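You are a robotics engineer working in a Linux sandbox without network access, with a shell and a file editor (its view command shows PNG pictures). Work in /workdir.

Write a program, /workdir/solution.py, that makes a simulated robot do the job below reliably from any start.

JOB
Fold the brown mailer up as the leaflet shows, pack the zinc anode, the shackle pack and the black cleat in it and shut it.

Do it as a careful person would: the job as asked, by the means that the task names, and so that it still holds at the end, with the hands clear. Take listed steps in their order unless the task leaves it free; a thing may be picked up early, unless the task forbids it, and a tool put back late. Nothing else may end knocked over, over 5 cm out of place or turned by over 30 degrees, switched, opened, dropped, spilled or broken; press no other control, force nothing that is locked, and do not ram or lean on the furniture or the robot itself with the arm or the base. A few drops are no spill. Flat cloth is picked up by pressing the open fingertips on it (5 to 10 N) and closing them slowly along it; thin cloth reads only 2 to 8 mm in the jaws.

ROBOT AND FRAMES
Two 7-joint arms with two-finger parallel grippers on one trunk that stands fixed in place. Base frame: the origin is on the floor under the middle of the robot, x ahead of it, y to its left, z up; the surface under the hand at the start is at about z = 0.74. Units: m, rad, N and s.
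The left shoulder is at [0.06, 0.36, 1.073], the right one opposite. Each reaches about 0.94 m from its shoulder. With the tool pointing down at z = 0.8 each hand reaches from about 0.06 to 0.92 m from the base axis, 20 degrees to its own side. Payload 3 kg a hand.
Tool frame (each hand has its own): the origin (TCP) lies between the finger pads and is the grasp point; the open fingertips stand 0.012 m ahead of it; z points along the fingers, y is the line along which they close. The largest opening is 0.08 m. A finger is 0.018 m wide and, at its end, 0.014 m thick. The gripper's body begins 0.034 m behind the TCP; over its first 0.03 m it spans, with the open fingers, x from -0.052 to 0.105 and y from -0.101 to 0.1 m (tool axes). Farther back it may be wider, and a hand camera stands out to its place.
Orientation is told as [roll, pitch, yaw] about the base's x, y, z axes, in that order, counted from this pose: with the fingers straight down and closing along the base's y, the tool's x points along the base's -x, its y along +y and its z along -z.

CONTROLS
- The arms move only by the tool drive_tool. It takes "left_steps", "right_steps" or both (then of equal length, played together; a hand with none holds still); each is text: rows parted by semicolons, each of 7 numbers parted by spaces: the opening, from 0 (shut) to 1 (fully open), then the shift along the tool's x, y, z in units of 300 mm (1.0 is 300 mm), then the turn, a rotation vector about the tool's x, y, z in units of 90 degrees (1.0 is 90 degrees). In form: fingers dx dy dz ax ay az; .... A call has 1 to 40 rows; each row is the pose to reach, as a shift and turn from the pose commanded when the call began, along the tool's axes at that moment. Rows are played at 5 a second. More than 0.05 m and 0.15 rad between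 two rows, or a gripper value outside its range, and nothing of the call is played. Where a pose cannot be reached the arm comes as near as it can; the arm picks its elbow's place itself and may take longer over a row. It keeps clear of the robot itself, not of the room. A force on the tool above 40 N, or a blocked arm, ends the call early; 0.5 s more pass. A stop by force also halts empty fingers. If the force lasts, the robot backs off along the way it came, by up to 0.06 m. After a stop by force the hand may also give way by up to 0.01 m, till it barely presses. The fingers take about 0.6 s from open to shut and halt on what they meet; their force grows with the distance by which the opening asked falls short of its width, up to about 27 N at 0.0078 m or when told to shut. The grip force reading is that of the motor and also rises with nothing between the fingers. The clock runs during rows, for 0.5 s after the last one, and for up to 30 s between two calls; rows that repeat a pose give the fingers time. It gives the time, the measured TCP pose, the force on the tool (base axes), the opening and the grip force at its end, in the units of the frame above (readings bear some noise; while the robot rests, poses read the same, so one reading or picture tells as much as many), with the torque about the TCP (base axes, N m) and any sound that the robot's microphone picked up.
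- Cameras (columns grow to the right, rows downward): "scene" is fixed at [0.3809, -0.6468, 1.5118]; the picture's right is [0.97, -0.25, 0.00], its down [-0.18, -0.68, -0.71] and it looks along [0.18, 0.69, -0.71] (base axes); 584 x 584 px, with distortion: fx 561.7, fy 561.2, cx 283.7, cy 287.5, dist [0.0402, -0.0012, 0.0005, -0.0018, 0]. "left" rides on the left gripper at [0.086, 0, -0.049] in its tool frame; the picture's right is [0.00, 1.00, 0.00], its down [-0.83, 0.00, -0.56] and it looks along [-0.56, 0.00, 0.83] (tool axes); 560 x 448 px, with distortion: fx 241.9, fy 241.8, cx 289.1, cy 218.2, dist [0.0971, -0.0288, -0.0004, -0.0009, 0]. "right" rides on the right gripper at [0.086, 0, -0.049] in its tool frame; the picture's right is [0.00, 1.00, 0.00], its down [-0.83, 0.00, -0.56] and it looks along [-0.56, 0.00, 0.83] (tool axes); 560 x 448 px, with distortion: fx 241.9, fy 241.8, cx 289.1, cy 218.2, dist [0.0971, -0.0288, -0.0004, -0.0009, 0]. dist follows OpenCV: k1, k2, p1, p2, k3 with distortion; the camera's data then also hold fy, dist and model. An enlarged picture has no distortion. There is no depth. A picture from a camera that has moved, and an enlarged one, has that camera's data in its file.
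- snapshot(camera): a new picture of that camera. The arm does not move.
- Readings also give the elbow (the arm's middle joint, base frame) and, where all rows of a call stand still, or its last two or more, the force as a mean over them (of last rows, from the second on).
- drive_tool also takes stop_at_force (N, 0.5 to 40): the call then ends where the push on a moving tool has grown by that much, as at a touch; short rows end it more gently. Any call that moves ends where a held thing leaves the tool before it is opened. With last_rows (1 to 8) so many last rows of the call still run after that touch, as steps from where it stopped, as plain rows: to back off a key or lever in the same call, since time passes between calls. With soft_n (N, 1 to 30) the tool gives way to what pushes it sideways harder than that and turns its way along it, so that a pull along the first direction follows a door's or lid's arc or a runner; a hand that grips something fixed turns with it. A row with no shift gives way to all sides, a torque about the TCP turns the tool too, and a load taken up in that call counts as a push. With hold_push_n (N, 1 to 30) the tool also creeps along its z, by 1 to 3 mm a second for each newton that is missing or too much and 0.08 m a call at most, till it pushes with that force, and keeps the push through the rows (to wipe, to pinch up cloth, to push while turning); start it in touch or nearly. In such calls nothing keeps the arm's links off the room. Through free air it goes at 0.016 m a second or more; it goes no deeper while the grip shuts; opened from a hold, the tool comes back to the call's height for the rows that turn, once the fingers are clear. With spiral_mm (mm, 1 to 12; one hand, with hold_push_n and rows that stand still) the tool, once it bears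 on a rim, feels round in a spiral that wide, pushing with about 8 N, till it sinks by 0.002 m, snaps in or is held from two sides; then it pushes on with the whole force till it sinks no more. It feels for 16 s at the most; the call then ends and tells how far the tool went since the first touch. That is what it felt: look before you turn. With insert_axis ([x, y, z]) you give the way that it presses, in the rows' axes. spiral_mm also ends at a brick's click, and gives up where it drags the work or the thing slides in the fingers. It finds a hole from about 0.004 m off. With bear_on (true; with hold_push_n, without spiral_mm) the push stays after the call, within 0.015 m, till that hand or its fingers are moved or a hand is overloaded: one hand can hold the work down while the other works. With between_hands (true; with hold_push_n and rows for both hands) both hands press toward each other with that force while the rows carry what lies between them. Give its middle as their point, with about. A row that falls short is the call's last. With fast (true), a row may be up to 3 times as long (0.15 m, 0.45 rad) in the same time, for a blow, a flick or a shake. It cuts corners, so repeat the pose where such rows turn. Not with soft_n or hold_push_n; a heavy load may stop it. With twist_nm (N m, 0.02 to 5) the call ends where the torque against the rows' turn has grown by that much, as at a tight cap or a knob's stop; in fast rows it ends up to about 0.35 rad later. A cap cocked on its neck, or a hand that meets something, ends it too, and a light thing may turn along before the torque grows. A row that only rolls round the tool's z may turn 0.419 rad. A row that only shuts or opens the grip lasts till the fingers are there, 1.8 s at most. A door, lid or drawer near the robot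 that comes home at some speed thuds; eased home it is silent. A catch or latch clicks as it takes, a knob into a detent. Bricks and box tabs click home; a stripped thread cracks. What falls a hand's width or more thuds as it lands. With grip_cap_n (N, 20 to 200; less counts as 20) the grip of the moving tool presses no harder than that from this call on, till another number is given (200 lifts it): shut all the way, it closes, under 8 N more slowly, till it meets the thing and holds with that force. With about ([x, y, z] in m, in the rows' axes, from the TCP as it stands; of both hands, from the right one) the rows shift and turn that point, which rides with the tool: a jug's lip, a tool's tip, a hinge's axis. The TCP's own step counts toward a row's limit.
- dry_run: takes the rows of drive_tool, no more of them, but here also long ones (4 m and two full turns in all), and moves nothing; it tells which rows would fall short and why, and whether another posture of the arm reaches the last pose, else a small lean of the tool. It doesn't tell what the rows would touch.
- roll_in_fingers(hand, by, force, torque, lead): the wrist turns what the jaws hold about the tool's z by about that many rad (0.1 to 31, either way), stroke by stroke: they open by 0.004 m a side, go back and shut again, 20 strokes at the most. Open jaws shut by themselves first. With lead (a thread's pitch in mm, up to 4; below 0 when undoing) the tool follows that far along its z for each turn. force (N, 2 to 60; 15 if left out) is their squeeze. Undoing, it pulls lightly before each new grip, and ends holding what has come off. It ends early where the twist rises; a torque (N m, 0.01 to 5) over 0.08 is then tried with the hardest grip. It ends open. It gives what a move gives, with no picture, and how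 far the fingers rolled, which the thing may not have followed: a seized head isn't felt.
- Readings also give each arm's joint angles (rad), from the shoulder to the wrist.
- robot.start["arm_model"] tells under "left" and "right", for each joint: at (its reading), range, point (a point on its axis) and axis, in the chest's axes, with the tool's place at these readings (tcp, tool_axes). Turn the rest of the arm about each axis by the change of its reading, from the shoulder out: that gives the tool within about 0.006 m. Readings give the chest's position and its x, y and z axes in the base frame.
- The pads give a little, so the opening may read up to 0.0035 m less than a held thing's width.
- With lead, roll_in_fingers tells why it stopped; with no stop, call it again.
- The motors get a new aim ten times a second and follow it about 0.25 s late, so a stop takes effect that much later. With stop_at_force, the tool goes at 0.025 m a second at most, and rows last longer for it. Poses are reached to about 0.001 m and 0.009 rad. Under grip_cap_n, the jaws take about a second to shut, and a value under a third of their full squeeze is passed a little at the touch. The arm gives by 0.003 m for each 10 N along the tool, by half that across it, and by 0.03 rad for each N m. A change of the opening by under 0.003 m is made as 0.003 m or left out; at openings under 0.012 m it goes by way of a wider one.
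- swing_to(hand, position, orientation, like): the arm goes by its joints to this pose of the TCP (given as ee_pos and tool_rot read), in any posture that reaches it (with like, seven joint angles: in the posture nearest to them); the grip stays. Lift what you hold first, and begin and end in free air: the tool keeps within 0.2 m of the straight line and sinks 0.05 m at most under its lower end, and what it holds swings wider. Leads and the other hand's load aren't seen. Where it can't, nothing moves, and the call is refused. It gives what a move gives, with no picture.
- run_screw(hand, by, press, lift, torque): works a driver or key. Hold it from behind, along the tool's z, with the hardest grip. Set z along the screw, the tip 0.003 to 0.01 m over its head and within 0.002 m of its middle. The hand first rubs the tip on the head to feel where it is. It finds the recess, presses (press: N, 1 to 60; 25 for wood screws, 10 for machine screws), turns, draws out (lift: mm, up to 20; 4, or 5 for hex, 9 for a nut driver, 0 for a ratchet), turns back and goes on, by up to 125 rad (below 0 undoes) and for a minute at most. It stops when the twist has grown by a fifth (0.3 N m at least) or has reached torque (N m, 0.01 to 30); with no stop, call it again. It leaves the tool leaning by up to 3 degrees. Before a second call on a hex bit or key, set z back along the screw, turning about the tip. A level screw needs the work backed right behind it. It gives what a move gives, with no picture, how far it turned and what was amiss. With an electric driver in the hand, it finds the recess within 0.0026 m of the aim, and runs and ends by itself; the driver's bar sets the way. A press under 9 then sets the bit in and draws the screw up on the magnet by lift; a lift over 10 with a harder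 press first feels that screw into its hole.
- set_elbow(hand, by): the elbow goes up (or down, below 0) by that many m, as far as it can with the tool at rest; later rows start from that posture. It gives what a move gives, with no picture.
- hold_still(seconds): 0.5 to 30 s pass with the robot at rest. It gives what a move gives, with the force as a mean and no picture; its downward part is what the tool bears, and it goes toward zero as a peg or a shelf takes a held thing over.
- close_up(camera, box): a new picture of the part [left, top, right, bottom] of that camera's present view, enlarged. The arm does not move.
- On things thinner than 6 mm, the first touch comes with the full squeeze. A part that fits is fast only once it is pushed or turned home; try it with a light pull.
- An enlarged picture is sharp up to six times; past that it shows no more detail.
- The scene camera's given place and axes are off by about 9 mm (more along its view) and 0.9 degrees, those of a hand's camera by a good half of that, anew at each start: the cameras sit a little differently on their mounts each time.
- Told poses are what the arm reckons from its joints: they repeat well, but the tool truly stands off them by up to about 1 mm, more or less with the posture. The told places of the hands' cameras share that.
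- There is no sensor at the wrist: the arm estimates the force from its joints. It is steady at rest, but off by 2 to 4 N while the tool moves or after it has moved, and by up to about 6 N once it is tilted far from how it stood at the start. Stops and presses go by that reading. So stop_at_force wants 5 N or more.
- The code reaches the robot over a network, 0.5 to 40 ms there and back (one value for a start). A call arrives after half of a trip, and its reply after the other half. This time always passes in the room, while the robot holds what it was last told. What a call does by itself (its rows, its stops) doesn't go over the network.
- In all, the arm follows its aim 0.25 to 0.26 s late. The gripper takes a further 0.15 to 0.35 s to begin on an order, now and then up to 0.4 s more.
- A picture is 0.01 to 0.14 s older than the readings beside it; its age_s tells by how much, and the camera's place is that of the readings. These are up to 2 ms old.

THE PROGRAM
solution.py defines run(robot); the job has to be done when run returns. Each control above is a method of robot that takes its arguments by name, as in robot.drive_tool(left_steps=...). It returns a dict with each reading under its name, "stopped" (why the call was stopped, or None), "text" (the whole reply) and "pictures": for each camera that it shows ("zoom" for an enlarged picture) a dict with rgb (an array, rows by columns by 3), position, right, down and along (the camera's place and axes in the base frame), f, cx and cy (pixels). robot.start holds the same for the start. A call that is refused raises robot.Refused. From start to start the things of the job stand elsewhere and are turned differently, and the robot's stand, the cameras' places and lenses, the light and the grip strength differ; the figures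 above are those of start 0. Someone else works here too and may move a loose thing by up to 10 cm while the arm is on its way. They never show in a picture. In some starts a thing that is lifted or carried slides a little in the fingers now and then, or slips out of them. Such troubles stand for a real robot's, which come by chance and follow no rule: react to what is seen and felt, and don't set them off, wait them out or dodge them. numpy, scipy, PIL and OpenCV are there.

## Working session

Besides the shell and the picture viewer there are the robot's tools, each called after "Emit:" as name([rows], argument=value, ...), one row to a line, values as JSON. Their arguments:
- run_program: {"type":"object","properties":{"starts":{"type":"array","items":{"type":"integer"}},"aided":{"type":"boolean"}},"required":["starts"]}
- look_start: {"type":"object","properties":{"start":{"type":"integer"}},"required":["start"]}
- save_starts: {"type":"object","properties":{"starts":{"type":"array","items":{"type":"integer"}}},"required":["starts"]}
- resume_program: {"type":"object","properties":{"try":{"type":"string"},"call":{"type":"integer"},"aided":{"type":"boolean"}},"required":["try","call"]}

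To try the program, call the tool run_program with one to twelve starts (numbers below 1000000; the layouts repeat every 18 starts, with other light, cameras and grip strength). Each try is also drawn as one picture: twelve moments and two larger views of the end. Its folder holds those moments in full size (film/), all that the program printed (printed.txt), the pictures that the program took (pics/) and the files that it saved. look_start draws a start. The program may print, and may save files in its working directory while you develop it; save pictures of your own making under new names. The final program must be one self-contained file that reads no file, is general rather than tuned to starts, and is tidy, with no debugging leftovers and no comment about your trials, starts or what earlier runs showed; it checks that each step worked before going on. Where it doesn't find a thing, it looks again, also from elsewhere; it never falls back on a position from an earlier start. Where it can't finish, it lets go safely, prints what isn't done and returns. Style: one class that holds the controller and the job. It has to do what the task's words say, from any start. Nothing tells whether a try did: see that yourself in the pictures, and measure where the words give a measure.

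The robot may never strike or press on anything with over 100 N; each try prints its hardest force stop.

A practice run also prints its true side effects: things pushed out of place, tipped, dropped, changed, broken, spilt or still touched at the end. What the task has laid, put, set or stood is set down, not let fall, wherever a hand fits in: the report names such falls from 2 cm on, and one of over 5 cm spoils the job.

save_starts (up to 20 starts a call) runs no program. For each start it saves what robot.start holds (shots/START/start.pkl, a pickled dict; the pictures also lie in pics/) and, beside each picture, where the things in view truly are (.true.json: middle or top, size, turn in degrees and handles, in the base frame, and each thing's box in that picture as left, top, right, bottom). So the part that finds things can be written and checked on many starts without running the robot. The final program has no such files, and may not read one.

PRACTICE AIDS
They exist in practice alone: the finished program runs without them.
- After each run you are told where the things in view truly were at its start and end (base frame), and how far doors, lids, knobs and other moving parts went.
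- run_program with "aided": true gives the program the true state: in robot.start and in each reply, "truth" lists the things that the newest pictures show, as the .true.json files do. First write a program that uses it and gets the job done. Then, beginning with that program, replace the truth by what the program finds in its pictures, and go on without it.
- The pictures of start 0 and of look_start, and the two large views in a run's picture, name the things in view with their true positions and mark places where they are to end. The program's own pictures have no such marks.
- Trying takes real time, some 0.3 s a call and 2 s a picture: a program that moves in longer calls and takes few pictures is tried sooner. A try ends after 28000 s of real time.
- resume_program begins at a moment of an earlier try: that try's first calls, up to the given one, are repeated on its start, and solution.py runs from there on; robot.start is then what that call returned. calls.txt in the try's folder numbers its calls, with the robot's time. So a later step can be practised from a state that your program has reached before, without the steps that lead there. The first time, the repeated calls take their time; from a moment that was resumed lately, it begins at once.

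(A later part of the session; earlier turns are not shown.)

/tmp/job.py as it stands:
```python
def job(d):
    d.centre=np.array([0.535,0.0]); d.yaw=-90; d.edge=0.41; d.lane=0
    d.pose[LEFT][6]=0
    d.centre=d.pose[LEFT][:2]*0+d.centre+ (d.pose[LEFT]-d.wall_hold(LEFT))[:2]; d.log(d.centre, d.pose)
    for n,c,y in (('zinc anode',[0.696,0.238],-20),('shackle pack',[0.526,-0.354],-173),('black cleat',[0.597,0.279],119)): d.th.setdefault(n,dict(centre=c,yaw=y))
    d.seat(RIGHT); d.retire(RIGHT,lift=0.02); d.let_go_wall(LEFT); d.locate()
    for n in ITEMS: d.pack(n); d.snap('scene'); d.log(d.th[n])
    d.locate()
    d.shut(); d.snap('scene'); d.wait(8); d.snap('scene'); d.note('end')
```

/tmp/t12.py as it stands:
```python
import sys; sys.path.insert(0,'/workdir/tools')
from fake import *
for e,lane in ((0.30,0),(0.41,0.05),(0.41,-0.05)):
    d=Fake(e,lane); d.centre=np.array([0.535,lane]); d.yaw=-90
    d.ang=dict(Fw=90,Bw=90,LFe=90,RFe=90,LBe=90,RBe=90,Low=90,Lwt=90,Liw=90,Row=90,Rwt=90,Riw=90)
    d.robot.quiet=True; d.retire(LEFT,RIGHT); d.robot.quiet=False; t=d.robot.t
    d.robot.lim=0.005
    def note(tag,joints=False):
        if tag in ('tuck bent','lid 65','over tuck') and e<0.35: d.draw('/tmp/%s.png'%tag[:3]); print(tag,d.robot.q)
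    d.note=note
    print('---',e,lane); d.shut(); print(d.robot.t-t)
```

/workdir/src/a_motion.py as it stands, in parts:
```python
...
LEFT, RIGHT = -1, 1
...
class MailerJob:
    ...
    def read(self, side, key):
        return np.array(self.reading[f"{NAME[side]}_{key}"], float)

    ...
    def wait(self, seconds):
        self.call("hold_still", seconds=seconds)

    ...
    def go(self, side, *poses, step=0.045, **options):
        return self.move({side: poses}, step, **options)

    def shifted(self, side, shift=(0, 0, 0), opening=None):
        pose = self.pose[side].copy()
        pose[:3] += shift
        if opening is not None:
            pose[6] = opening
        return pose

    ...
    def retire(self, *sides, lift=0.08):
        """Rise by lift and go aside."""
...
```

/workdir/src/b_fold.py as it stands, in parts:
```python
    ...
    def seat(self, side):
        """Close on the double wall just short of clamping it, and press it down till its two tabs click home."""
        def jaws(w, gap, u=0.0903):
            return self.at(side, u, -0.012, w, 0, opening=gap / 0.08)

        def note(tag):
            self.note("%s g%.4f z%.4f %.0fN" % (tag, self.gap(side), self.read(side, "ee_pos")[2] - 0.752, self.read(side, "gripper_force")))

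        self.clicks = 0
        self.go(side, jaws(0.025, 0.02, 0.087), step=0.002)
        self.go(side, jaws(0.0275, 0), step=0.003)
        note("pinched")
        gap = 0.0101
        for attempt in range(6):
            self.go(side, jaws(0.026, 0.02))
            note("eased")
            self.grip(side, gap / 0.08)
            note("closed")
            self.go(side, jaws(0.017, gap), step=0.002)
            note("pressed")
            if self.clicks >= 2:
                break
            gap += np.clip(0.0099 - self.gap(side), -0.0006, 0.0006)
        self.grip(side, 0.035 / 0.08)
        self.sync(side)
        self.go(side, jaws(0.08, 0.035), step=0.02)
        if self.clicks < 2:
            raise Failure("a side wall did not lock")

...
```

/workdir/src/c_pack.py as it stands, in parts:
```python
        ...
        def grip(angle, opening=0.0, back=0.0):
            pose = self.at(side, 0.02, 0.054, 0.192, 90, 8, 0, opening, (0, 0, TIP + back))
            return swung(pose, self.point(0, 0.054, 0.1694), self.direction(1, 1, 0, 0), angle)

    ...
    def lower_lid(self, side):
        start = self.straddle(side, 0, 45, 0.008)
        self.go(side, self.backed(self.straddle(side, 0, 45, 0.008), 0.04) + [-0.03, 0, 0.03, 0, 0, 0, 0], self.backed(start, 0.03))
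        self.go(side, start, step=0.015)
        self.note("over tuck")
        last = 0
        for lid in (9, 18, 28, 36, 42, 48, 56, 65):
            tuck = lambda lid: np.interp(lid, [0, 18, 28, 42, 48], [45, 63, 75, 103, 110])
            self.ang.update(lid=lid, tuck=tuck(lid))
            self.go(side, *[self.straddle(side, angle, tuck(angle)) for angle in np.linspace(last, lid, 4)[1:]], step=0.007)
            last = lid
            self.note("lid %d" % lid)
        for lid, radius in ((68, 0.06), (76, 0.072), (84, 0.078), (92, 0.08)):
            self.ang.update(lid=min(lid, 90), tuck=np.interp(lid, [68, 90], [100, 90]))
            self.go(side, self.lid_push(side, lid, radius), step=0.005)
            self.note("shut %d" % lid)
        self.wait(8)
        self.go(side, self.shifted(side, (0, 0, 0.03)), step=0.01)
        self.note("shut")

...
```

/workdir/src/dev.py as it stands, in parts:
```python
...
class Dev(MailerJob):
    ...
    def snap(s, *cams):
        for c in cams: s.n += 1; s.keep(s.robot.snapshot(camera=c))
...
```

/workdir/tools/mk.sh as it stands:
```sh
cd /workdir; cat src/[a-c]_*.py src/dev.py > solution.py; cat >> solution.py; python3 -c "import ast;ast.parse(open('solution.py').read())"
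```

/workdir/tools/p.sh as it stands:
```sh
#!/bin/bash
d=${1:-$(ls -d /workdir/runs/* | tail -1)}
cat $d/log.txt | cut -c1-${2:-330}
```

Emit:
resume_program(try="046_start16", call=200, aided=true)

```text
start 16: the program ran to its end; ended at 446 s after 5 calls; force stops 1, the hardest at 40 N; side effects: parcel front is still touched; parcel right side is still touched; parcel right inner is still touched; picture: runs/047_start16/film.png
truly, at the start (base frame, m): brown mailer middle [0.592, -0.08, 0.741], turned 120.0 degrees; zinc anode middle [0.696, 0.234, 0.748], turned -20.0 degrees; brown mailer inside top [0.589, -0.082, 0.743], turned 120.0 degrees; shackle pack middle [0.526, -0.354, 0.748], turned -173.0 degrees; black cleat middle [0.597, 0.279, 0.748], turned 119.0 degrees; brown mailer right front ear middle [0.608, 0.061, 0.741], turned to -0.0 degrees (shut 90.0, open 0.0); red pouring cup middle [0.755, 0.398, 0.77], turned -90.0 degrees; brown mailer right inner wall middle [0.496, 0.089, 0.741], turned to 0.0 degrees (shut 90.0, open 0.0); brown mailer right wall top middle [0.513, 0.059, 0.741], turned to 0.0 degrees (shut 90.0, open 0.0); brown mailer left outer wall middle [0.654, -0.188, 0.741], turned to -0.0 degrees (shut 90.0, open 0.0); brown mailer left wall top middle [0.671, -0.219, 0.741], turned to 0.0 degrees (shut 90.0, open 0.0); brown mailer left back ear middle [0.576, -0.22, 0.741], turned to 0.0 degrees (shut 90.0, open 0.0); wing nut middle [0.615, 0.43, 0.751], turned -90.0 degrees; brown mailer left inner wall middle [0.688, -0.248, 0.741], turned to 0.0 degrees (shut 90.0, open 0.0); wing nut middle [0.675, 0.43, 0.751], turned -75.0 degrees; brown mailer right outer wall middle [0.53, 0.029,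 0.741], turned to -0.0 degrees (shut 90.0, open 0.0)
truly, at the end (base frame, m): brown mailer middle [0.542, -0.001, 0.742], turned -90.0 degrees; zinc anode middle [0.696, 0.238, 0.748], turned -20.0 degrees; shackle pack middle [0.526, -0.354, 0.748], turned -173.0 degrees; brown mailer right inner wall middle [0.542, -0.088, 0.776], turned to 109.7 degrees (shut 90.0, open 0.0); brown mailer right outer wall middle [0.542, -0.094, 0.773], turned to 90.1 degrees (shut 90.0, open 0.0); brown mailer right front ear middle [0.512, -0.091, 0.772], turned to 89.6 degrees (shut 90.0, open 0.0); brown mailer right wall top middle [0.542, -0.091, 0.806], turned to 70.4 degrees (shut 90.0, open 0.0); brown mailer left wall top middle [0.541, 0.089, 0.805], turned to 83.9 degrees (shut 90.0, open 0.0); brown mailer left inner wall middle [0.541, 0.086, 0.775], turned to 95.4 degrees (shut 90.0, open 0.0); brown mailer front wall middle [0.488, -0.001, 0.773], turned to 89.9 degrees (shut 90.0, open 0.0); brown mailer left outer wall middle [0.541, 0.093, 0.774], turned to 89.6 degrees (shut 90.0, open 0.0); brown mailer right lid wing middle [0.599, -0.106, 0.857], turned to -0.1 degrees (shut 90.0, open 0.0); brown mailer back wall middle [0.597, -0.001, 0.773], turned to 88.5 degrees (shut 90.0, open 0.0); brown mailer lid middle [0.599, -0.001, 0.857], turned to -0.0 degrees (shut 90.0, open 0.0); brown mailer tuck flap middle [0.6, -0.001, 0.937], turned to 0.9 degrees (shut 90.0, open 0.0); wing nut middle [0.615, 0.43, 0.751], turned -90.0 degrees
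truly, parts that move: brown mailer right front ear turns from 90 (shut) to 0 (open) degrees: -0 at the start, -0 to 89.7 on the way, 89.6 at the end; brown mailer right inner wall turns from 90 (shut) to 0 (open) degrees: 0 at the start, 0 to 109.8 on the way, 109.7 at the end; brown mailer right wall top turns from 90 (shut) to 0 (open) degrees: 0 at the start, -0.2 to 98.6 on the way, 70.4 at the end; brown mailer left outer wall turns from 90 (shut) to 0 (open) degrees: -0 at the start, -0 to 89.6 on the way, 89.6 at the end; brown mailer left wall top turns from 90 (shut) to 0 (open) degrees: 0 at the start, 0 to 83.9 on the way, 83.9 at the end; brown mailer left back ear turns from 90 (shut) to 0 (open) degrees: 0 at the start, 0 to 89.5 on the way, 89.5 at the end; brown mailer left inner wall turns from 90 (shut) to 0 (open) degrees: 0 at the start, 0 to 95.5 on the way, 95.4 at the end; brown mailer right outer wall turns from 90 (shut) to 0 (open) degrees: -0 at the start, -0 to 90.1 on the way, 90.1 at the end
```

```bash
cd /workdir; bash tools/p.sh "" 230
```

```text
[ 0.541 -0.002] {-1: array([  0.487,   0.059,   0.795, -90.069, -39.992,   0.   ,   0.   ]), 1: array([ 0.529, -0.086,  0.778, -0.172, -0.229,  0.115,  0.324])}
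#2 !! stopped in row 2 (right hand): the force on the tool passed its limit at 40 N (the readings are from after the stop); the commanded pose is now the me  
FAILED stopped in row 2 (right hand): the force on the tool passed its limit at 40 N (the readings are from after the stop); the commanded pose is now the measured one
#5 end t446 Bw=88 Fw=90 Liw=95 Low=90 Lwt=84 RFe=90 Riw=110 Row=90 Rwt=70 | d(-1 1 1) 0 t0 | l(-1 5 2) r(0 -3 2) [ 0.3  0.5  0.2  2.3  1.5  0.5 -2.5] [ 0.8  0.5 -0.3  2.2  0.3  0.4  0.3]
```

```bash
cd /workdir; tail -22 runs/045_start16/log.txt | cut -c1-240; echo; tail -18 runs/044_start16/log.txt | cut -c1-240; ls runs/047_start16 runs/047_start16/pics; cat runs/047_start16/calls.txt | tail -7
```

```text
[ 0.53   0.083  0.78   0.115 -0.115 -0.115  0.329] [0.529 0.083 0.778 0.    0.    0.    0.326]
#0 start g0.0263 y0.0830 z0.0276 gf1 t382 Bw=88 Fw=85 LFe=89 Liw=61 Low=90 Lwt=96 lid=2 RBe=80 RFe=85 | d(-1 -6 1) 1 t0 | l(-2 -2 3) r(-2 0 -1)
#1 !! stopped in row 7 (left hand): the held thing left the tool; the commanded pose is now the measured one  
#2 !! stopped in row 1 (left hand): the held thing left the tool; the commanded pose is now the measured one  
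#3 closed g0.0101 y0.0904 z0.0288 gf2 t385 Bw=86 Fw=85 LFe=90 Liw=100 Low=90 Lwt=80 lid=4 RBe=80 RFe=85 | d(-1 -9 1) 1 t0 | l(0 -1 0) r(-3 0 -2)
#4 u0.091 g0.0101 y0.0904 z0.0288 gf1 t386 Bw=86 Fw=85 LFe=89 Liw=100 Low=90 Lwt=80 lid=4 RBe=80 RFe=85 | d(-1 -9 1) 1 t0 | l(0 -1 0) r(-3 -0 -2)
#5 !!   ['heard: click, click']
#5 w0.025 g0.0101 y0.0900 z0.0253 gf1 t387 Bw=87 Fw=87 LFe=90 Liw=98 Low=90 Lwt=82 lid=3 RBe=80 RFe=85 | d(-1 -8 1) 1 t0 | l(-0 -0 2) r(-4 -0 0)
#6 w0.022 g0.0101 y0.0896 z0.0230 gf1 t388 Bw=87 Fw=88 LFe=90 Liw=98 Low=90 Lwt=82 lid=2 RBe=80 RFe=85 | d(-1 -8 0) 1 t0 | l(-1 1 2) r(-3 0 -0)
#7 w0.019 g0.0101 y0.0896 z0.0205 gf2 t389 Bw=88 Fw=88 LFe=90 Liw=97 Low=90 Lwt=83 lid=2 RBe=80 RFe=85 | d(-1 -7 0) 1 t0 | l(1 1 3) r(-3 0 -1)
#8 w0.016 g0.0101 y0.0896 z0.0204 gf1 t390 Bw=88 Fw=88 LFe=90 Liw=97 Low=90 Lwt=83 lid=2 RBe=80 RFe=85 | d(-1 -7 0) 1 t0 | l(1 2 10) r(-4 -0 -1)
#9 up g0.0101 y0.0899 z0.0253 gf1 t391 Bw=89 Fw=88 LFe=90 Liw=97 Low=90 Lwt=83 lid=3 RBe=80 RFe=85 | d(-1 -8 4) 1 t2 | l(-2 0 -1) r(-2 1 1)
#10 u0.093 g0.0101 y0.0919 z0.0292 gf1 t392 Bw=89 Fw=88 LFe=90 Liw=97 Low=90 Lwt=83 lid=4 RBe=80 RFe=85 | d(-3 -10 5) 1 t4 | l(1 -2 1) r(-3 1 0)
#11 w0.025 g0.0101 y0.0915 z0.0256 gf1 t393 Bw=89 Fw=88 LFe=90 Liw=97 Low=90 Lwt=83 lid=3 RBe=80 RFe=85 | d(-3 -8 3) 1 t2 | l(0 -2 1) r(-4 1 1)
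#12 w0.022 g0.0101 y0.0913 z0.0230 gf1 t394 Bw=89 Fw=88 LFe=90 Liw=96 Low=90 Lwt=84 lid=2 RBe=80 RFe=85 | d(-2 -7 2) 1 t1 | l(-0 -2 3) r(-4 1 0)
#13 w0.019 g0.0101 y0.0915 z0.0204 gf1 t395 Bw=89 Fw=88 LFe=90 Liw=96 Low=90 Lwt=84 RBe=80 RFe=85 | d(-2 -6 1) 1 t0 | l(0 -2 4) r(-4 2 1)
#14 w0.016 g0.0101 y0.0911 z0.0202 gf1 t396 Bw=89 Fw=88 LFe=90 Liw=96 Low=90 Lwt=84 RBe=80 RFe=85 | d(-2 -6 0) 1 t0 | l(-0 -1 10) r(-3 2 1)
#15 up g0.0101 y0.0920 z0.0255 gf0 t397 Bw=89 Fw=88 LFe=90 Liw=96 Low=90 Lwt=84 lid=2 RBe=80 RFe=85 | d(-3 -7 3) 1 t2 | l(-0 -1 -1) r(-4 2 1)
#17 open g0.0400 y0.0899 z0.0259 gf0 t398 Bw=89 Fw=88 LFe=90 Liw=96 Low=90 Lwt=84 RBe=80 RFe=85 | d(-1 -6 1) 1 t0 | l(-1 1 1) r(-2 -1 0)

left_mean force: [1.43, -0.45, 0.11]
left_moment: [-0.18, 0.09, -0.01]
left_finger_gap: 0.032
left_gripper_force: 1.0
left_joint angles: [0.824, 0.539, -0.269, 2.211, 0.332, 0.424, 0.291]
left_elbow: [0.2331, 0.206, 1.3032]
right_ee_pos: [0.5927, -0.0847, 0.8855]
right_tool_rot: [-0.005, -0.862, 1.592]
right_force: [-2.5, 0.4, -1.9]
right_mean force: [-2.31, 0.13, -2.0]
right_moment: [0.44, -0.26, -0.39]
right_finger_gap: 0.0029
right_gripper_force: 42.4
right_joint angles: [0.148, 0.421, 0.187, 2.108, 1.25, 0.787, -2.29]
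right_elbow: [0.2589, -0.315, 1.3282]
left joints allow a turn about the tool's z of: [4.887, -2.269]
chest position: [0.0001, 0.0, 1.0732]
chest axes: [[1.0, 0.0, 0.0], [0.0, 1.0, 0.0], [0.0, 0.0, 1.0]]
runs/047_start16:
calls.txt
film
film.png
log.txt
pics
printed.txt
solution.py

runs/047_start16/pics:
246_scene.json
246_scene.png
247_left.json
247_left.png
248_right.json
248_right.png
199 436.5 s drive_tool
200 443.8 s drive_tool
201 444.8 s drive_tool
202 445.5 s drive_tool
203 445.5 s snapshot
204 445.6 s snapshot
205 445.6 s snapshot
```

```bash
cd /workdir; python3 - <<'E'
p='src/b_fold.py'; s=open(p).read()
a=s.index("        self.clicks = 0\n        self.go(side, jaws(0.025"); b=s.index("        self.grip(side, 0.035 / 0.08)")
s=s[:a]+'''        self.clicks = 0
        gap = 0.0101
        for attempt in range(6):
            try:
                self.go(side, jaws(0.028, 0.02, 0.087), step=0.002)
                note("eased")
                self.go(side, jaws(0.028, gap + 0.004, 0.0885))
                self.go(side, jaws(0.028, gap))
                note("closed")
                self.go(side, jaws(0.024, gap), step=0.002)
                note("lower")
                self.go(side, jaws(0.018, gap), step=0.002)
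                note("pressed")
            except Bump:
                note("bump")
            if self.clicks >= 2:
                break
            gap += np.clip(0.0099 - self.gap(side), -0.0006, 0.0006) - 0.0003
'''+s[b:]
open(p,'w').write(s)
E
bash tools/mk.sh < /tmp/job.py
```

```text
(no output)
```

Emit:
resume_program(try="046_start16", call=200, aided=true)

```text
start 16: the program ran to its end; ended at 646 s after 115 calls; force stops 0; side effects: none; picture: runs/048_start16/film.png
truly, at the start (base frame, m): brown mailer middle [0.592, -0.08, 0.741], turned 120.0 degrees; zinc anode middle [0.696, 0.234, 0.748], turned -20.0 degrees; brown mailer inside top [0.589, -0.082, 0.743], turned 120.0 degrees; shackle pack middle [0.526, -0.354, 0.748], turned -173.0 degrees; black cleat middle [0.597, 0.279, 0.748], turned 119.0 degrees; brown mailer right front ear middle [0.608, 0.061, 0.741], turned to -0.0 degrees (shut 90.0, open 0.0); red pouring cup middle [0.755, 0.398, 0.77], turned -90.0 degrees; brown mailer right inner wall middle [0.496, 0.089, 0.741], turned to 0.0 degrees (shut 90.0, open 0.0); brown mailer right wall top middle [0.513, 0.059, 0.741], turned to 0.0 degrees (shut 90.0, open 0.0); brown mailer left outer wall middle [0.654, -0.188, 0.741], turned to -0.0 degrees (shut 90.0, open 0.0); brown mailer left wall top middle [0.671, -0.219, 0.741], turned to 0.0 degrees (shut 90.0, open 0.0); brown mailer left back ear middle [0.576, -0.22, 0.741], turned to 0.0 degrees (shut 90.0, open 0.0); wing nut middle [0.615, 0.43, 0.751], turned -90.0 degrees; brown mailer left inner wall middle [0.688, -0.248, 0.741], turned to 0.0 degrees (shut 90.0, open 0.0); wing nut middle [0.675, 0.43, 0.751], turned -75.0 degrees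; brown mailer right outer wall middle [0.53, 0.029, 0.741], turned to -0.0 degrees (shut 90.0, open 0.0)
truly, at the end (base frame, m): brown mailer middle [0.541, -0.004, 0.741], turned -91.0 degrees; zinc anode middle [0.547, 0.005, 0.751], turned -1.0 degrees; shackle pack middle [0.547, -0.038, 0.751], turned 179.0 degrees; black cleat middle [0.548, 0.04, 0.751], turned 179.0 degrees; green fin core middle [0.524, 0.459, 0.749], turned -90.0 degrees; brown mailer right lid wing middle [0.536, -0.084, 0.816], turned to 93.2 degrees (shut 90.0, open 0.0); brown mailer right wall top middle [0.54, -0.094, 0.805], turned to 83.6 degrees (shut 90.0, open 0.0); brown mailer left wall top middle [0.542, 0.087, 0.805], turned to 84.3 degrees (shut 90.0, open 0.0); brown mailer right outer wall middle [0.54, -0.097, 0.773], turned to 89.6 degrees (shut 90.0, open 0.0); brown mailer left outer wall middle [0.542, 0.09, 0.773], turned to 89.6 degrees (shut 90.0, open 0.0); brown mailer lid middle [0.551, -0.004, 0.835], turned to 53.4 degrees (shut 90.0, open 0.0); glass cloth middle [0.575, -0.586, 0.757], its own corners [[0.65, -0.536, 0.743], [0.616, -0.656, 0.741], [0.642, -0.696, 0.758], [0.441, -0.526, 0.742]], 33% lying open; red pouring cup middle [0.755, 0.398, 0.77], turned -90.0 degrees; brown mailer front wall middle [0.488, -0.003, 0.773], turned to 90.8 degrees (shut 90.0, open 0.0); white vent tube middle [0.755, 0.452, 0.775], turned -90.0 degrees
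truly, parts that move: brown mailer right front ear turns from 90 (shut) to 0 (open) degrees: -0 at the start, -0 to 89.5 on the way, 89.5 at the end; brown mailer right inner wall turns from 90 (shut) to 0 (open) degrees: 0 at the start, 0 to 105.1 on the way, 95.7 at the end; brown mailer right wall top turns from 90 (shut) to 0 (open) degrees: 0 at the start, 0 to 98.6 on the way, 83.6 at the end; brown mailer left outer wall turns from 90 (shut) to 0 (open) degrees: -0 at the start, -0 to 90.4 on the way, 89.6 at the end; brown mailer left wall top turns from 90 (shut) to 0 (open) degrees: 0 at the start, 0 to 84.3 on the way, 84.3 at the end; brown mailer left back ear turns from 90 (shut) to 0 (open) degrees: 0 at the start, 0 to 89.9 on the way, 89.5 at the end; brown mailer left inner wall turns from 90 (shut) to 0 (open) degrees: 0 at the start, 0 to 95.4 on the way, 95 at the end; brown mailer right outer wall turns from 90 (shut) to 0 (open) degrees: -0 at the start, -0 to 90 on the way, 89.6 at the end
```

```bash
cd /workdir; bash tools/p.sh "" 230
```

```text
[ 0.541 -0.002] {-1: array([  0.487,   0.059,   0.795, -90.069, -39.992,   0.   ,   0.   ]), 1: array([ 0.529, -0.086,  0.778, -0.172, -0.229,  0.115,  0.324])}
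#1 eased g0.0212 z0.0282 8N t445 Bw=88 Fw=90 LBe=90 Liw=95 Low=90 Lwt=84 RFe=89 Riw=70 Row=89 Rwt=93 | d(2 0 1) 0 t0 | l(-0 -3 0) r(-2 6 -0)
#2 !! stopped in row 1 (right hand): the held thing left the tool; the commanded pose is now the measured one  
#3 !! stopped in row 1 (right hand): the held thing left the tool; the commanded pose is now the measured one  
#5 closed g0.0104 z0.0281 1N t448 Bw=88 Fw=90 LBe=90 Liw=95 Low=90 Lwt=84 RFe=90 Riw=100 Row=90 Rwt=80 | d(-0 0 1) 0 t0 | l(0 -1 2) r(-2 1 -1)
#6 !!   ['heard: click, click']
#6 lower g0.0104 z0.0247 0N t449 Bw=89 Fw=90 LBe=90 Liw=95 Low=90 Lwt=84 RFe=90 Riw=98 Row=90 Rwt=81 | d(-0 0 1) 0 t0 | l(0 -1 0) r(-2 1 1)
#7 off right [0.  0.8 2.9] [-3.4 -0.2  6.7]
#7 pressed g0.0104 z0.0209 0N t450 Bw=89 Fw=90 LBe=90 Liw=95 Low=90 Lwt=84 RFe=90 Riw=97 Row=90 Rwt=83 | d(-0 0 1) 0 t0 | l(1 -2 -0) r(-3 -0 7)
#8 off right [0.1 0.7 3.1] [-0.8 -0.6 -0.1]
#10 off right [ 2.2 -0.4 -1.7] [-2.1  1.   0.7]
#14 located t461 LBe=90 Liw=95 Low=90 Lwt=84 RFe=90 Riw=96 Row=90 Rwt=83 | d(-0 0 0) 0 t0 | l(0 1 1) r(-3 -0 -3)
#18 gripped 0.0328 t469 Bw=89 Fw=90 LBe=90 Liw=95 Low=90 Lwt=84 Riw=96 Rwt=83 | d(0 0 0) 0 t0 | l(-0 -1 1) r(-2 1 -0)
#19 lifted 0.0328 t470 Bw=89 Fw=90 LBe=90 Liw=95 Low=90 Lwt=84 RFe=90 Rwt=83 | d(0 0 0) 0 t0 | l(0 0 -2) r(-1 1 -0)
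#22 lowered 0.0328 t476 Bw=89 Fw=90 LBe=90 Liw=95 Low=90 Lwt=84 RFe=90 Riw=96 Row=90 Rwt=83 | d(0 0 0) 0 t0 | l(-0 -1 -2) r(-2 0 -1)
{'name': 'zinc anode', 'centre': [0.546, 0.007, 0.751], 'size': [0.072, 0.034, 0.016], 'yaw': -1.0, 'tilt': 0, 'foot_top_z': [0.743, 0.759]}
#30 gripped 0.0392 t488 Bw=89 Fw=90 Low=90 Lwt=84 RFe=90 Riw=96 Row=90 Rwt=83 | d(0 0 0) 0 t0 | l(-0 0 1) r(-2 -1 -0)
#31 lifted 0.0392 t490 Bw=89 Fw=90 Low=90 Lwt=84 RFe=90 Riw=96 Row=90 Rwt=83 | d(0 0 0) 0 t0 | l(-1 0 1) r(-2 -0 -2)
#34 lowered 0.0392 t496 Bw=89 Fw=90 LBe=90 Liw=95 Low=90 Lwt=84 RFe=90 Riw=96 Row=90 Rwt=83 | d(0 0 0) 0 t0 | l(-1 0 0) r(-2 -0 1)
{'name': 'shackle pack', 'centre': [0.546, -0.036, 0.751], 'size': [0.075, 0.04, 0.016], 'yaw': 180.0, 'tilt': 0, 'foot_top_z': [0.743, 0.759]}
#42 gripped 0.0130 t508 Bw=89 Fw=90 LBe=90 Liw=95 Low=90 Lwt=84 Rwt=83 | d(0 0 0) 0 t0 | l(1 1 2) r(-2 1 -0)
#43 lifted 0.0130 t510 Bw=89 Fw=90 LBe=90 Liw=95 Low=90 Lwt=84 Rwt=83 | d(0 0 0) 0 t0 | l(-1 0 1) r(-2 1 0)
#46 lowered 0.0130 t516 Bw=89 Fw=90 LBe=90 Liw=95 Low=90 Lwt=84 RFe=90 Riw=96 Row=90 Rwt=83 | d(0 0 0) 0 t0 | l(0 0 0) r(-2 1 -0)
{'name': 'black cleat', 'centre': [0.546, 0.041, 0.751], 'size': [0.08, 0.022, 0.017], 'yaw': 180.0, 'tilt': 0, 'foot_top_z': [0.743, 0.76]}
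#51 located t521 LBe=90 Liw=95 Low=90 Lwt=84 RFe=90 Riw=96 Row=90 Rwt=83 | d(0 0 0) 0 t0 | l(0 -0 0) r(-2 -0 -0)
#55 tuck held t530 Bw=90 Fw=90 LBe=90 Lwt=84 RFe=90 Riw=96 Row=90 Rwt=83 | d(0 0 0) 0 t0 | l(-1 1 2) r(-2 0 -1)
#58 behind t537 Bw=90 Fw=90 LBe=90 Lwt=84 RFe=90 Riw=96 Row=90 Rwt=83 | d(0 0 1) 0 t0 | l(0 -0 0) r(-1 -2 -0)
#59 wing 45 t539 Bw=90 Fw=90 LBe=90 Lwt=84 RFe=90 Riw=96 Rlidwg=45 Row=90 Rwt=83 | d(-1 -2 1) 0 t0 | l(-3 -0 1) r(0 -2 0)
#60 wing 90 t541 Bw=90 Fw=90 LBe=90 Lwt=84 RFe=90 Riw=96 Rlidwg=90 Row=90 Rwt=83 | d(-1 -2 1) 0 t0 | l(-2 2 1) r(-2 -4 -0)
#61 wing 135 t543 Bw=90 Fw=90 LBe=90 Lwt=84 RFe=90 Riw=96 Rlidwg=135 Row=90 Rwt=83 | d(-1 -2 1) 0 t0 | l(-1 2 1) r(-4 -4 -2)
#63 flat 0.0115 t549 Bw=90 Fw=90 LBe=90 Lwt=84 RFe=90 Riw=96 Rlidwg=160 Row=90 Rwt=83 | d(0 1 1) 0 t0 | l(0 -0 1) r(-2 -3 -1)
#65 wing done t552 Bw=90 Fw=90 LBe=90 Lwt=84 RFe=90 Riw=96 Rlidwg=93 Row=90 Rwt=83 | d(0 1 0) 0 t0 | l(-0 1 2) r(-1 0 -2)
#72 tuck held t563 Bw=90 Fw=90 LBe=90 Liw=95 Low=90 Lwt=84 Riw=96 Rlidwg=93 Rwt=83 | d(0 1 0) 0 t0 | l(-1 1 3) r(-2 -2 0)
#75 behind t568 Bw=90 Fw=90 LBe=90 Liw=95 Low=90 Lwt=84 Riw=96 Rlidwg=93 Rwt=83 | d(0 2 0) 0 t0 | l(-3 1 0) r(-4 -1 -0)
#76 wing 45 t570 Bw=90 Fw=90 LBe=90 Liw=95 Low=90 Lwt=84 Riw=96 Rlidwg=93 Rwt=83 | d(1 -1 1) 1 t0 | l(1 1 2) r(-3 -0 -1)
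#77 wing 90 t572 Bw=90 Fw=90 LBe=90 Liw=95 Low=90 Lwt=84 Riw=96 Rlidwg=93 Rwt=83 | d(1 -1 0) 0 t0 | l(-0 1 2) r(-3 -1 -0)
#78 wing 135 t574 Bw=90 Fw=90 LBe=90 Liw=95 Low=90 Lwt=84 Riw=96 Rlidwg=93 Rwt=83 | d(1 -1 1) 0 t0 | l(-3 2 0) r(-1 -3 -1)
#80 flat 0.0112 t580 Bw=90 Fw=90 LBe=90 Liw=95 Low=90 Lwt=84 Riw=96 Rlidwg=93 Rwt=83 | d(0 1 1) 0 t0 | l(-1 1 2) r(-2 -1 -2)
#82 wing done t583 Bw=90 Fw=90 LBe=90 Liw=95 Low=90 Lwt=84 Riw=96 Rlidwg=93 Rwt=83 | d(0 1 1) 0 t0 | l(-1 0 1) r(-1 -0 -2)
#85 off left [0.  0.5 3.7] [-1.4  0.5 12.2]
#85 box held t587 Bw=90 Fw=90 LBe=90 Liw=95 Low=90 Lwt=84 Riw=96 Rlidwg=93 Rwt=83 | d(0 2 0) 0 t0 | l(-1 0 12) r(-1 -0 -1)
#90 tuck bent t597 Bw=90 Fw=90 LBe=90 Liw=95 Low=90 Lwt=84 lid=3 Riw=96 Rlidwg=93 Rwt=83 tuck=82 | d(0 2 0) 0 t0 | l(0 0 10) r(-4 -1 -2)
#93 tuck done t601 Bw=90 Fw=90 LBe=90 Liw=95 Low=90 Lwt=84 lid=2 Riw=96 Rlidwg=93 Rwt=83 tuck=44 | d(0 2 0) 0 t0 | l(1 0 8) r(-3 -1 -2)
#95 over tuck t606 Bw=90 Fw=90 LBe=90 Liw=95 Low=90 Lwt=84 lid=2 Riw=96 Rlidwg=93 Rwt=83 tuck=44 | d(0 2 0) 0 t0 | l(-0 1 8) r(-1 -1 0)
#96 lid 9 t608 Bw=91 Fw=90 LBe=90 Liw=95 Low=90 Lwt=84 lid=8 Riw=96 Rlidwg=93 Rwt=83 tuck=54 | d(0 2 0) 0 t0 | l(-0 2 8) r(1 -0 0)
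#97 lid 18 t610 Bw=91 Fw=90 LBe=90 Liw=95 Low=90 Lwt=84 lid=17 Riw=96 Rlidwg=93 Rwt=83 tuck=62 | d(0 2 0) 0 t0 | l(-0 2 8) r(0 -0 1)
#98 lid 28 t611 Bw=91 Fw=90 LBe=90 Liw=95 Low=90 Lwt=84 lid=28 Riw=96 Rlidwg=93 Rwt=83 tuck=72 | d(0 2 0) 0 t0 | l(-0 1 7) r(1 2 1)
#99 lid 36 t612 Bw=91 Fw=90 LBe=90 Liw=95 Low=90 Lwt=84 lid=36 Riw=96 Rlidwg=93 Rwt=83 tuck=86 | d(0 2 0) 0 t0 | l(-0 2 8) r(-4 0 5)
#100 lid 42 t614 Bw=91 Fw=90 LBe=90 Liw=95 Low=90 Lwt=84 lid=42 Riw=96 Rlidwg=93 Rwt=83 tuck=96 | d(0 2 0) 0 t0 | l(0 1 7) r(-4 -1 5)
#101 off right [-1.1  0.8  3. ] [-4.9 -0.6  6.8]
#101 lid 48 t615 Bw=90 Fw=90 LBe=90 Liw=95 Low=90 Lwt=84 lid=48 Riw=96 Rlidwg=93 Rwt=83 tuck=102 | d(0 2 0) 0 t0 | l(1 1 6) r(-5 -1 7)
#102 lid 56 t616 Bw=91 Fw=90 LBe=90 Liw=95 Low=90 Lwt=84 lid=57 Riw=96 Rlidwg=93 Rwt=83 tuck=103 | d(0 2 0) 0 t0 | l(0 1 7) r(-3 2 2)
#103 off right [0.5 0.9 8.3] [-2.6 -2.5 15.9]
#103 lid 65 t617 Bw=91 Fw=91 LBe=90 Liw=95 Low=90 Lwt=84 lid=57 Riw=96 Rlidwg=93 Rwt=83 tuck=106 | d(0 2 0) 0 t0 | l(1 1 6) r(-3 -2 16)
#104 !! stopped in row 3 (right hand): the held thing left the tool; the commanded pose is now the measured one  
#105 shut 68 t620 Bw=91 Fw=89 LBe=90 Liw=95 Low=90 Lwt=84 lid=69 Riw=96 Rlidwg=93 Rwt=84 tuck=78 | d(1 3 0) 0 t0 | l(-1 1 7) r(-3 0 2)
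#106 shut 76 t621 Bw=91 Fw=89 LBe=90 Liw=95 Low=90 Lwt=84 lid=76 RFe=90 Rlidwg=93 Rwt=84 tuck=58 | d(2 1 0) -1 t0 | l(-1 0 3) r(3 0 2)
#107 shut 84 t622 Fw=89 LBe=90 Liw=95 Low=90 Lwt=84 lid=84 RFe=90 Riw=96 Rlidwg=93 Rwt=84 tuck=58 | d(2 1 0) -1 t0 | l(-0 -1 2) r(-0 0 2)
#108 off right [3.1 0.6 6.3] [-1.  -2.4 15.3]
#108 shut 92 t623 Fw=91 LBe=90 Liw=95 Low=90 Lwt=84 lid=86 RFe=90 Riw=96 Rlidwg=93 Rwt=84 tuck=43 | d(2 1 0) -1 t0 | l(-0 -0 2) r(-1 -2 15)
#110 shut t633 Fw=91 LBe=90 Liw=95 Low=90 Lwt=84 lid=71 RFe=90 Riw=96 Rlidwg=93 Rwt=84 tuck=46 | d(2 -0 0) -1 t0 | l(-0 -1 2) r(-3 -1 -1)
#115 end t646 LBe=90 Liw=95 Low=90 Lwt=84 lid=53 RFe=90 Riw=96 Rlidwg=93 Row=90 Rwt=84 | d(2 -0 0) -1 t0 | l(-1 0 1) r(-2 1 -0)
```

```bash
cd /workdir; python3 - <<'E'
p='src/c_pack.py'; s=open(p).read()
s=s.replace("[0, 18, 28, 42, 48], [45, 63, 75, 103, 110]","[0, 18, 28, 42, 48], [45, 63, 75, 108, 121]")
open(p,'w').write(s)
E
python3 /tmp/t12.py | grep -v "{"; cat > /tmp/job.py <<'E'
def job(d):
    d.centre=np.array([0.541,-0.002]); d.yaw=-90; d.edge=0.41; d.lane=0
    d.pose[LEFT][6]=0.65; d.pose[RIGHT][6]=0.35
    d.lower_lid(RIGHT)
    d.go(LEFT, d.shifted(LEFT, (0, 0, 0.02)), step=0.005)
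    d.retire(LEFT, RIGHT)
    d.snap('scene'); d.note('free'); d.wait(20); d.snap('scene'); d.note('end')
E
bash tools/mk.sh < /tmp/job.py; sed -n 290,296p runs/048_start16/calls.txt
```

```text
--- 0.3 0
#7 fold_wing>approach (12 rows): r.body-leaflet 15@11
#8 shut>fold_wing (2 rows): r.body-leaflet 9@1
#9 shut>fold_wing (8 rows): r.body-leaflet 15@0
#24 fold_wing>approach (12 rows): l.body-leaflet 15@11
#25 shut>fold_wing (2 rows): l.body-leaflet 9@1
#26 shut>fold_wing (8 rows): l.body-leaflet 15@0
103.99999999999996
--- 0.41 0.05
103.79999999999995
--- 0.41 -0.05
103.79999999999995
290 597.4 s hold_still
291 599.5 s drive_tool
292 600.4 s drive_tool
293 601.3 s drive_tool
294 605.0 s drive_tool
295 606.0 s drive_tool
296 608.0 s drive_tool
```

Emit:
resume_program(try="048_start16", call=293, aided=true)

```text
start 16: the program ran to its end; ended at 660 s after 22 calls; force stops 0; side effects: none; picture: runs/049_start16/film.png
truly, at the start (base frame, m): brown mailer middle [0.592, -0.08, 0.741], turned 120.0 degrees; zinc anode middle [0.696, 0.234, 0.748], turned -20.0 degrees; brown mailer inside top [0.589, -0.082, 0.743], turned 120.0 degrees; shackle pack middle [0.526, -0.354, 0.748], turned -173.0 degrees; black cleat middle [0.597, 0.279, 0.748], turned 119.0 degrees; brown mailer right front ear middle [0.608, 0.061, 0.741], turned to -0.0 degrees (shut 90.0, open 0.0); red pouring cup middle [0.755, 0.398, 0.77], turned -90.0 degrees; brown mailer right inner wall middle [0.496, 0.089, 0.741], turned to 0.0 degrees (shut 90.0, open 0.0); brown mailer right wall top middle [0.513, 0.059, 0.741], turned to 0.0 degrees (shut 90.0, open 0.0); brown mailer left outer wall middle [0.654, -0.188, 0.741], turned to -0.0 degrees (shut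 90.0, open 0.0); brown mailer left wall top middle [0.671, -0.219, 0.741], turned to 0.0 degrees (shut 90.0, open 0.0); brown mailer left back ear middle [0.576, -0.22, 0.741], turned to 0.0 degrees (shut 90.0, open 0.0); wing nut middle [0.615, 0.43, 0.751], turned -90.0 degrees; brown mailer left inner wall middle [0.688, -0.248, 0.741], turned to 0.0 degrees (shut 90.0, open 0.0); wing nut middle [0.675, 0.43, 0.751], turned -75.0 degrees; brown mailer right outer wall middle [0.53, 0.029, 0.741], turned to -0.0 degrees (shut 90.0, open 0.0)
truly, at the end (base frame, m): brown mailer middle [0.531, -0.004, 0.741], turned -90.0 degrees; black cleat middle [0.629, 0.314, 0.749], turned 113.0 degrees; green fin core middle [0.524, 0.459, 0.749], turned -90.0 degrees; brown mailer right wall top middle [0.53, -0.094, 0.805], turned to 83.1 degrees (shut 90.0, open 0.0); brown mailer left wall top middle [0.531, 0.087, 0.805], turned to 84.1 degrees (shut 90.0, open 0.0); brown mailer right outer wall middle [0.53, -0.097, 0.773], turned to 89.6 degrees (shut 90.0, open 0.0); brown mailer right lid wing middle [0.532, -0.084, 0.779], turned to 92.8 degrees (shut 90.0, open 0.0); brown mailer left outer wall middle [0.531, 0.09, 0.773], turned to 89.6 degrees (shut 90.0, open 0.0); brown mailer left inner wall middle [0.531, 0.083, 0.774], turned to 95.2 degrees (shut 90.0, open 0.0); glass cloth middle [0.575, -0.586, 0.757], its own corners [[0.65, -0.536, 0.743], [0.616, -0.656, 0.741], [0.642, -0.696, 0.758], [0.441, -0.526, 0.742]], 33% lying open; brown mailer lid middle [0.531, -0.004, 0.802], turned to 91.3 degrees (shut 90.0, open 0.0); red pouring cup middle [0.755, 0.398, 0.77], turned -90.0 degrees; brown mailer front wall middle [0.476, -0.003, 0.773], turned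 to 89.2 degrees (shut 90.0, open 0.0); white vent tube middle [0.755, 0.452, 0.775], turned -90.0 degrees; brown mailer back wall middle [0.584, -0.004, 0.773], turned to 91.2 degrees (shut 90.0, open 0.0)
truly, parts that move: brown mailer right front ear turns from 90 (shut) to 0 (open) degrees: -0 at the start, -0 to 89.5 on the way, 89.5 at the end; brown mailer right inner wall turns from 90 (shut) to 0 (open) degrees: 0 at the start, 0 to 105.1 on the way, 96.2 at the end; brown mailer right wall top turns from 90 (shut) to 0 (open) degrees: 0 at the start, 0 to 98.6 on the way, 83.1 at the end; brown mailer left outer wall turns from 90 (shut) to 0 (open) degrees: -0 at the start, -0 to 90.4 on the way, 89.6 at the end; brown mailer left wall top turns from 90 (shut) to 0 (open) degrees: 0 at the start, 0 to 84.1 on the way, 84.1 at the end; brown mailer left back ear turns from 90 (shut) to 0 (open) degrees: 0 at the start, 0 to 90 on the way, 89.5 at the end; brown mailer left inner wall turns from 90 (shut) to 0 (open) degrees: 0 at the start, 0 to 95.4 on the way, 95.2 at the end; brown mailer right outer wall turns from 90 (shut) to 0 (open) degrees: -0 at the start, -0 to 90 on the way, 89.6 at the end
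```

```bash
cd /workdir; bash tools/p.sh "" 230
```

```text
#2 over tuck t609 Bw=90 Fw=90 LBe=90 Liw=95 Low=90 Lwt=84 lid=2 RFe=90 Riw=96 Rlidwg=93 Row=90 Rwt=83 | d(0 3 0) 0 t0 | l(0 2 8) r(-1 -0 1)
#3 lid 9 t611 Bw=91 Fw=90 LBe=90 Liw=95 Low=90 Lwt=84 lid=8 RFe=90 Riw=96 Rlidwg=93 Row=90 Rwt=83 | d(0 3 0) 0 t0 | l(0 2 7) r(-0 -0 1)
#4 lid 18 t613 Bw=91 Fw=90 LBe=90 Liw=95 Low=90 Lwt=84 lid=17 RFe=90 Riw=96 Rlidwg=93 Row=90 Rwt=83 | d(0 3 0) 0 t0 | l(0 2 7) r(-0 -1 2)
#5 lid 28 t614 Bw=91 Fw=90 LBe=90 Liw=95 Low=90 Lwt=84 lid=28 RFe=90 Riw=96 Rlidwg=93 Row=90 Rwt=83 | d(0 3 0) 0 t0 | l(0 2 6) r(-1 1 4)
#6 lid 36 t616 Bw=91 Fw=90 LBe=90 Liw=95 Low=90 Lwt=84 lid=37 RFe=90 Riw=96 Rlidwg=93 Row=90 Rwt=83 | d(0 3 0) 0 t0 | l(1 2 6) r(-5 0 5)
#7 off right [-1.3  0.5  2.1] [-3.9  0.3  6.2]
#7 lid 42 t617 Bw=90 Fw=90 LBe=90 Liw=95 Low=90 Lwt=84 lid=45 RFe=90 Riw=96 Rlidwg=93 Row=90 Rwt=83 | d(0 3 0) 0 t0 | l(-0 3 6) r(-4 0 6)
#8 off right [-1.7  0.9  3.6] [-7.2  0.9  8.7]
#8 lid 48 t618 Bw=89 Fw=90 LBe=90 Liw=95 Low=90 Lwt=84 lid=52 RFe=90 Riw=96 Rlidwg=93 Row=90 Rwt=83 | d(0 3 0) 0 t0 | l(1 2 6) r(-7 1 9)
#9 !! stopped in row 3 (right hand): the held thing left the tool; the commanded pose is now the measured one  
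#10 lid 56 t620 Bw=90 Fw=90 LBe=90 Liw=95 Low=90 Lwt=84 lid=60 RFe=90 Riw=96 Rlidwg=93 Row=90 Rwt=83 | d(0 5 0) 0 t0 | l(-0 2 4) r(-5 1 6)
#11 lid 65 t621 Bw=90 Fw=90 LBe=90 Liw=95 Low=90 Lwt=84 lid=69 RFe=90 Riw=96 Rlidwg=93 Row=90 Rwt=83 | d(0 6 0) 1 t0 | l(0 2 3) r(-4 -1 4)
#12 shut 68 t622 Bw=91 Fw=89 LBe=90 Liw=95 Low=90 Lwt=84 lid=68 RFe=90 Riw=96 Rlidwg=93 Row=90 Rwt=83 | d(1 -0 0) 0 t0 | l(-2 2 3) r(0 -0 2)
#13 shut 76 t623 Bw=91 Fw=89 LBe=90 Liw=95 Low=90 Lwt=84 lid=74 RFe=90 Riw=96 Rlidwg=93 Row=90 Rwt=83 | d(2 -8 0) 0 t0 | l(-2 -0 1) r(1 -0 1)
#14 shut 84 t625 Bw=91 Fw=89 LBe=90 Liw=95 Low=90 Lwt=84 lid=83 RFe=90 Riw=96 Rlidwg=93 Row=90 Rwt=83 | d(1 -10 0) 0 t0 | l(-3 -0 1) r(0 0 2)
#15 off right [2.5 0.4 0.9] [ 2.  -0.2  4.7]
#15 shut 92 t626 Bw=91 Fw=89 LBe=90 Liw=95 Low=90 Lwt=84 lid=91 RFe=90 Riw=96 Rlidwg=93 Row=90 Rwt=83 | d(1 -10 0) 0 t0 | l(-3 -0 1) r(2 -0 5)
#17 shut t635 Bw=91 Fw=89 LBe=90 Liw=95 Low=90 Lwt=84 lid=91 RFe=90 Riw=96 Rlidwg=93 Row=90 Rwt=83 | d(2 -10 0) 0 t0 | l(-2 -0 2) r(-3 0 -1)
#20 free t640 Fw=89 LBe=90 Liw=95 Low=90 Lwt=84 lid=91 RFe=90 Riw=96 Rlidwg=93 Row=90 Rwt=83 | d(2 -10 0) 0 t0 | l(1 -0 -1) r(-2 0 -0)
#22 end t660 Fw=89 LBe=90 Liw=95 Low=90 Lwt=84 lid=91 RFe=90 Riw=96 Rlidwg=93 Row=90 Rwt=83 | d(2 -10 0) 0 t0 | l(0 0 0) r(-3 -0 0)
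```

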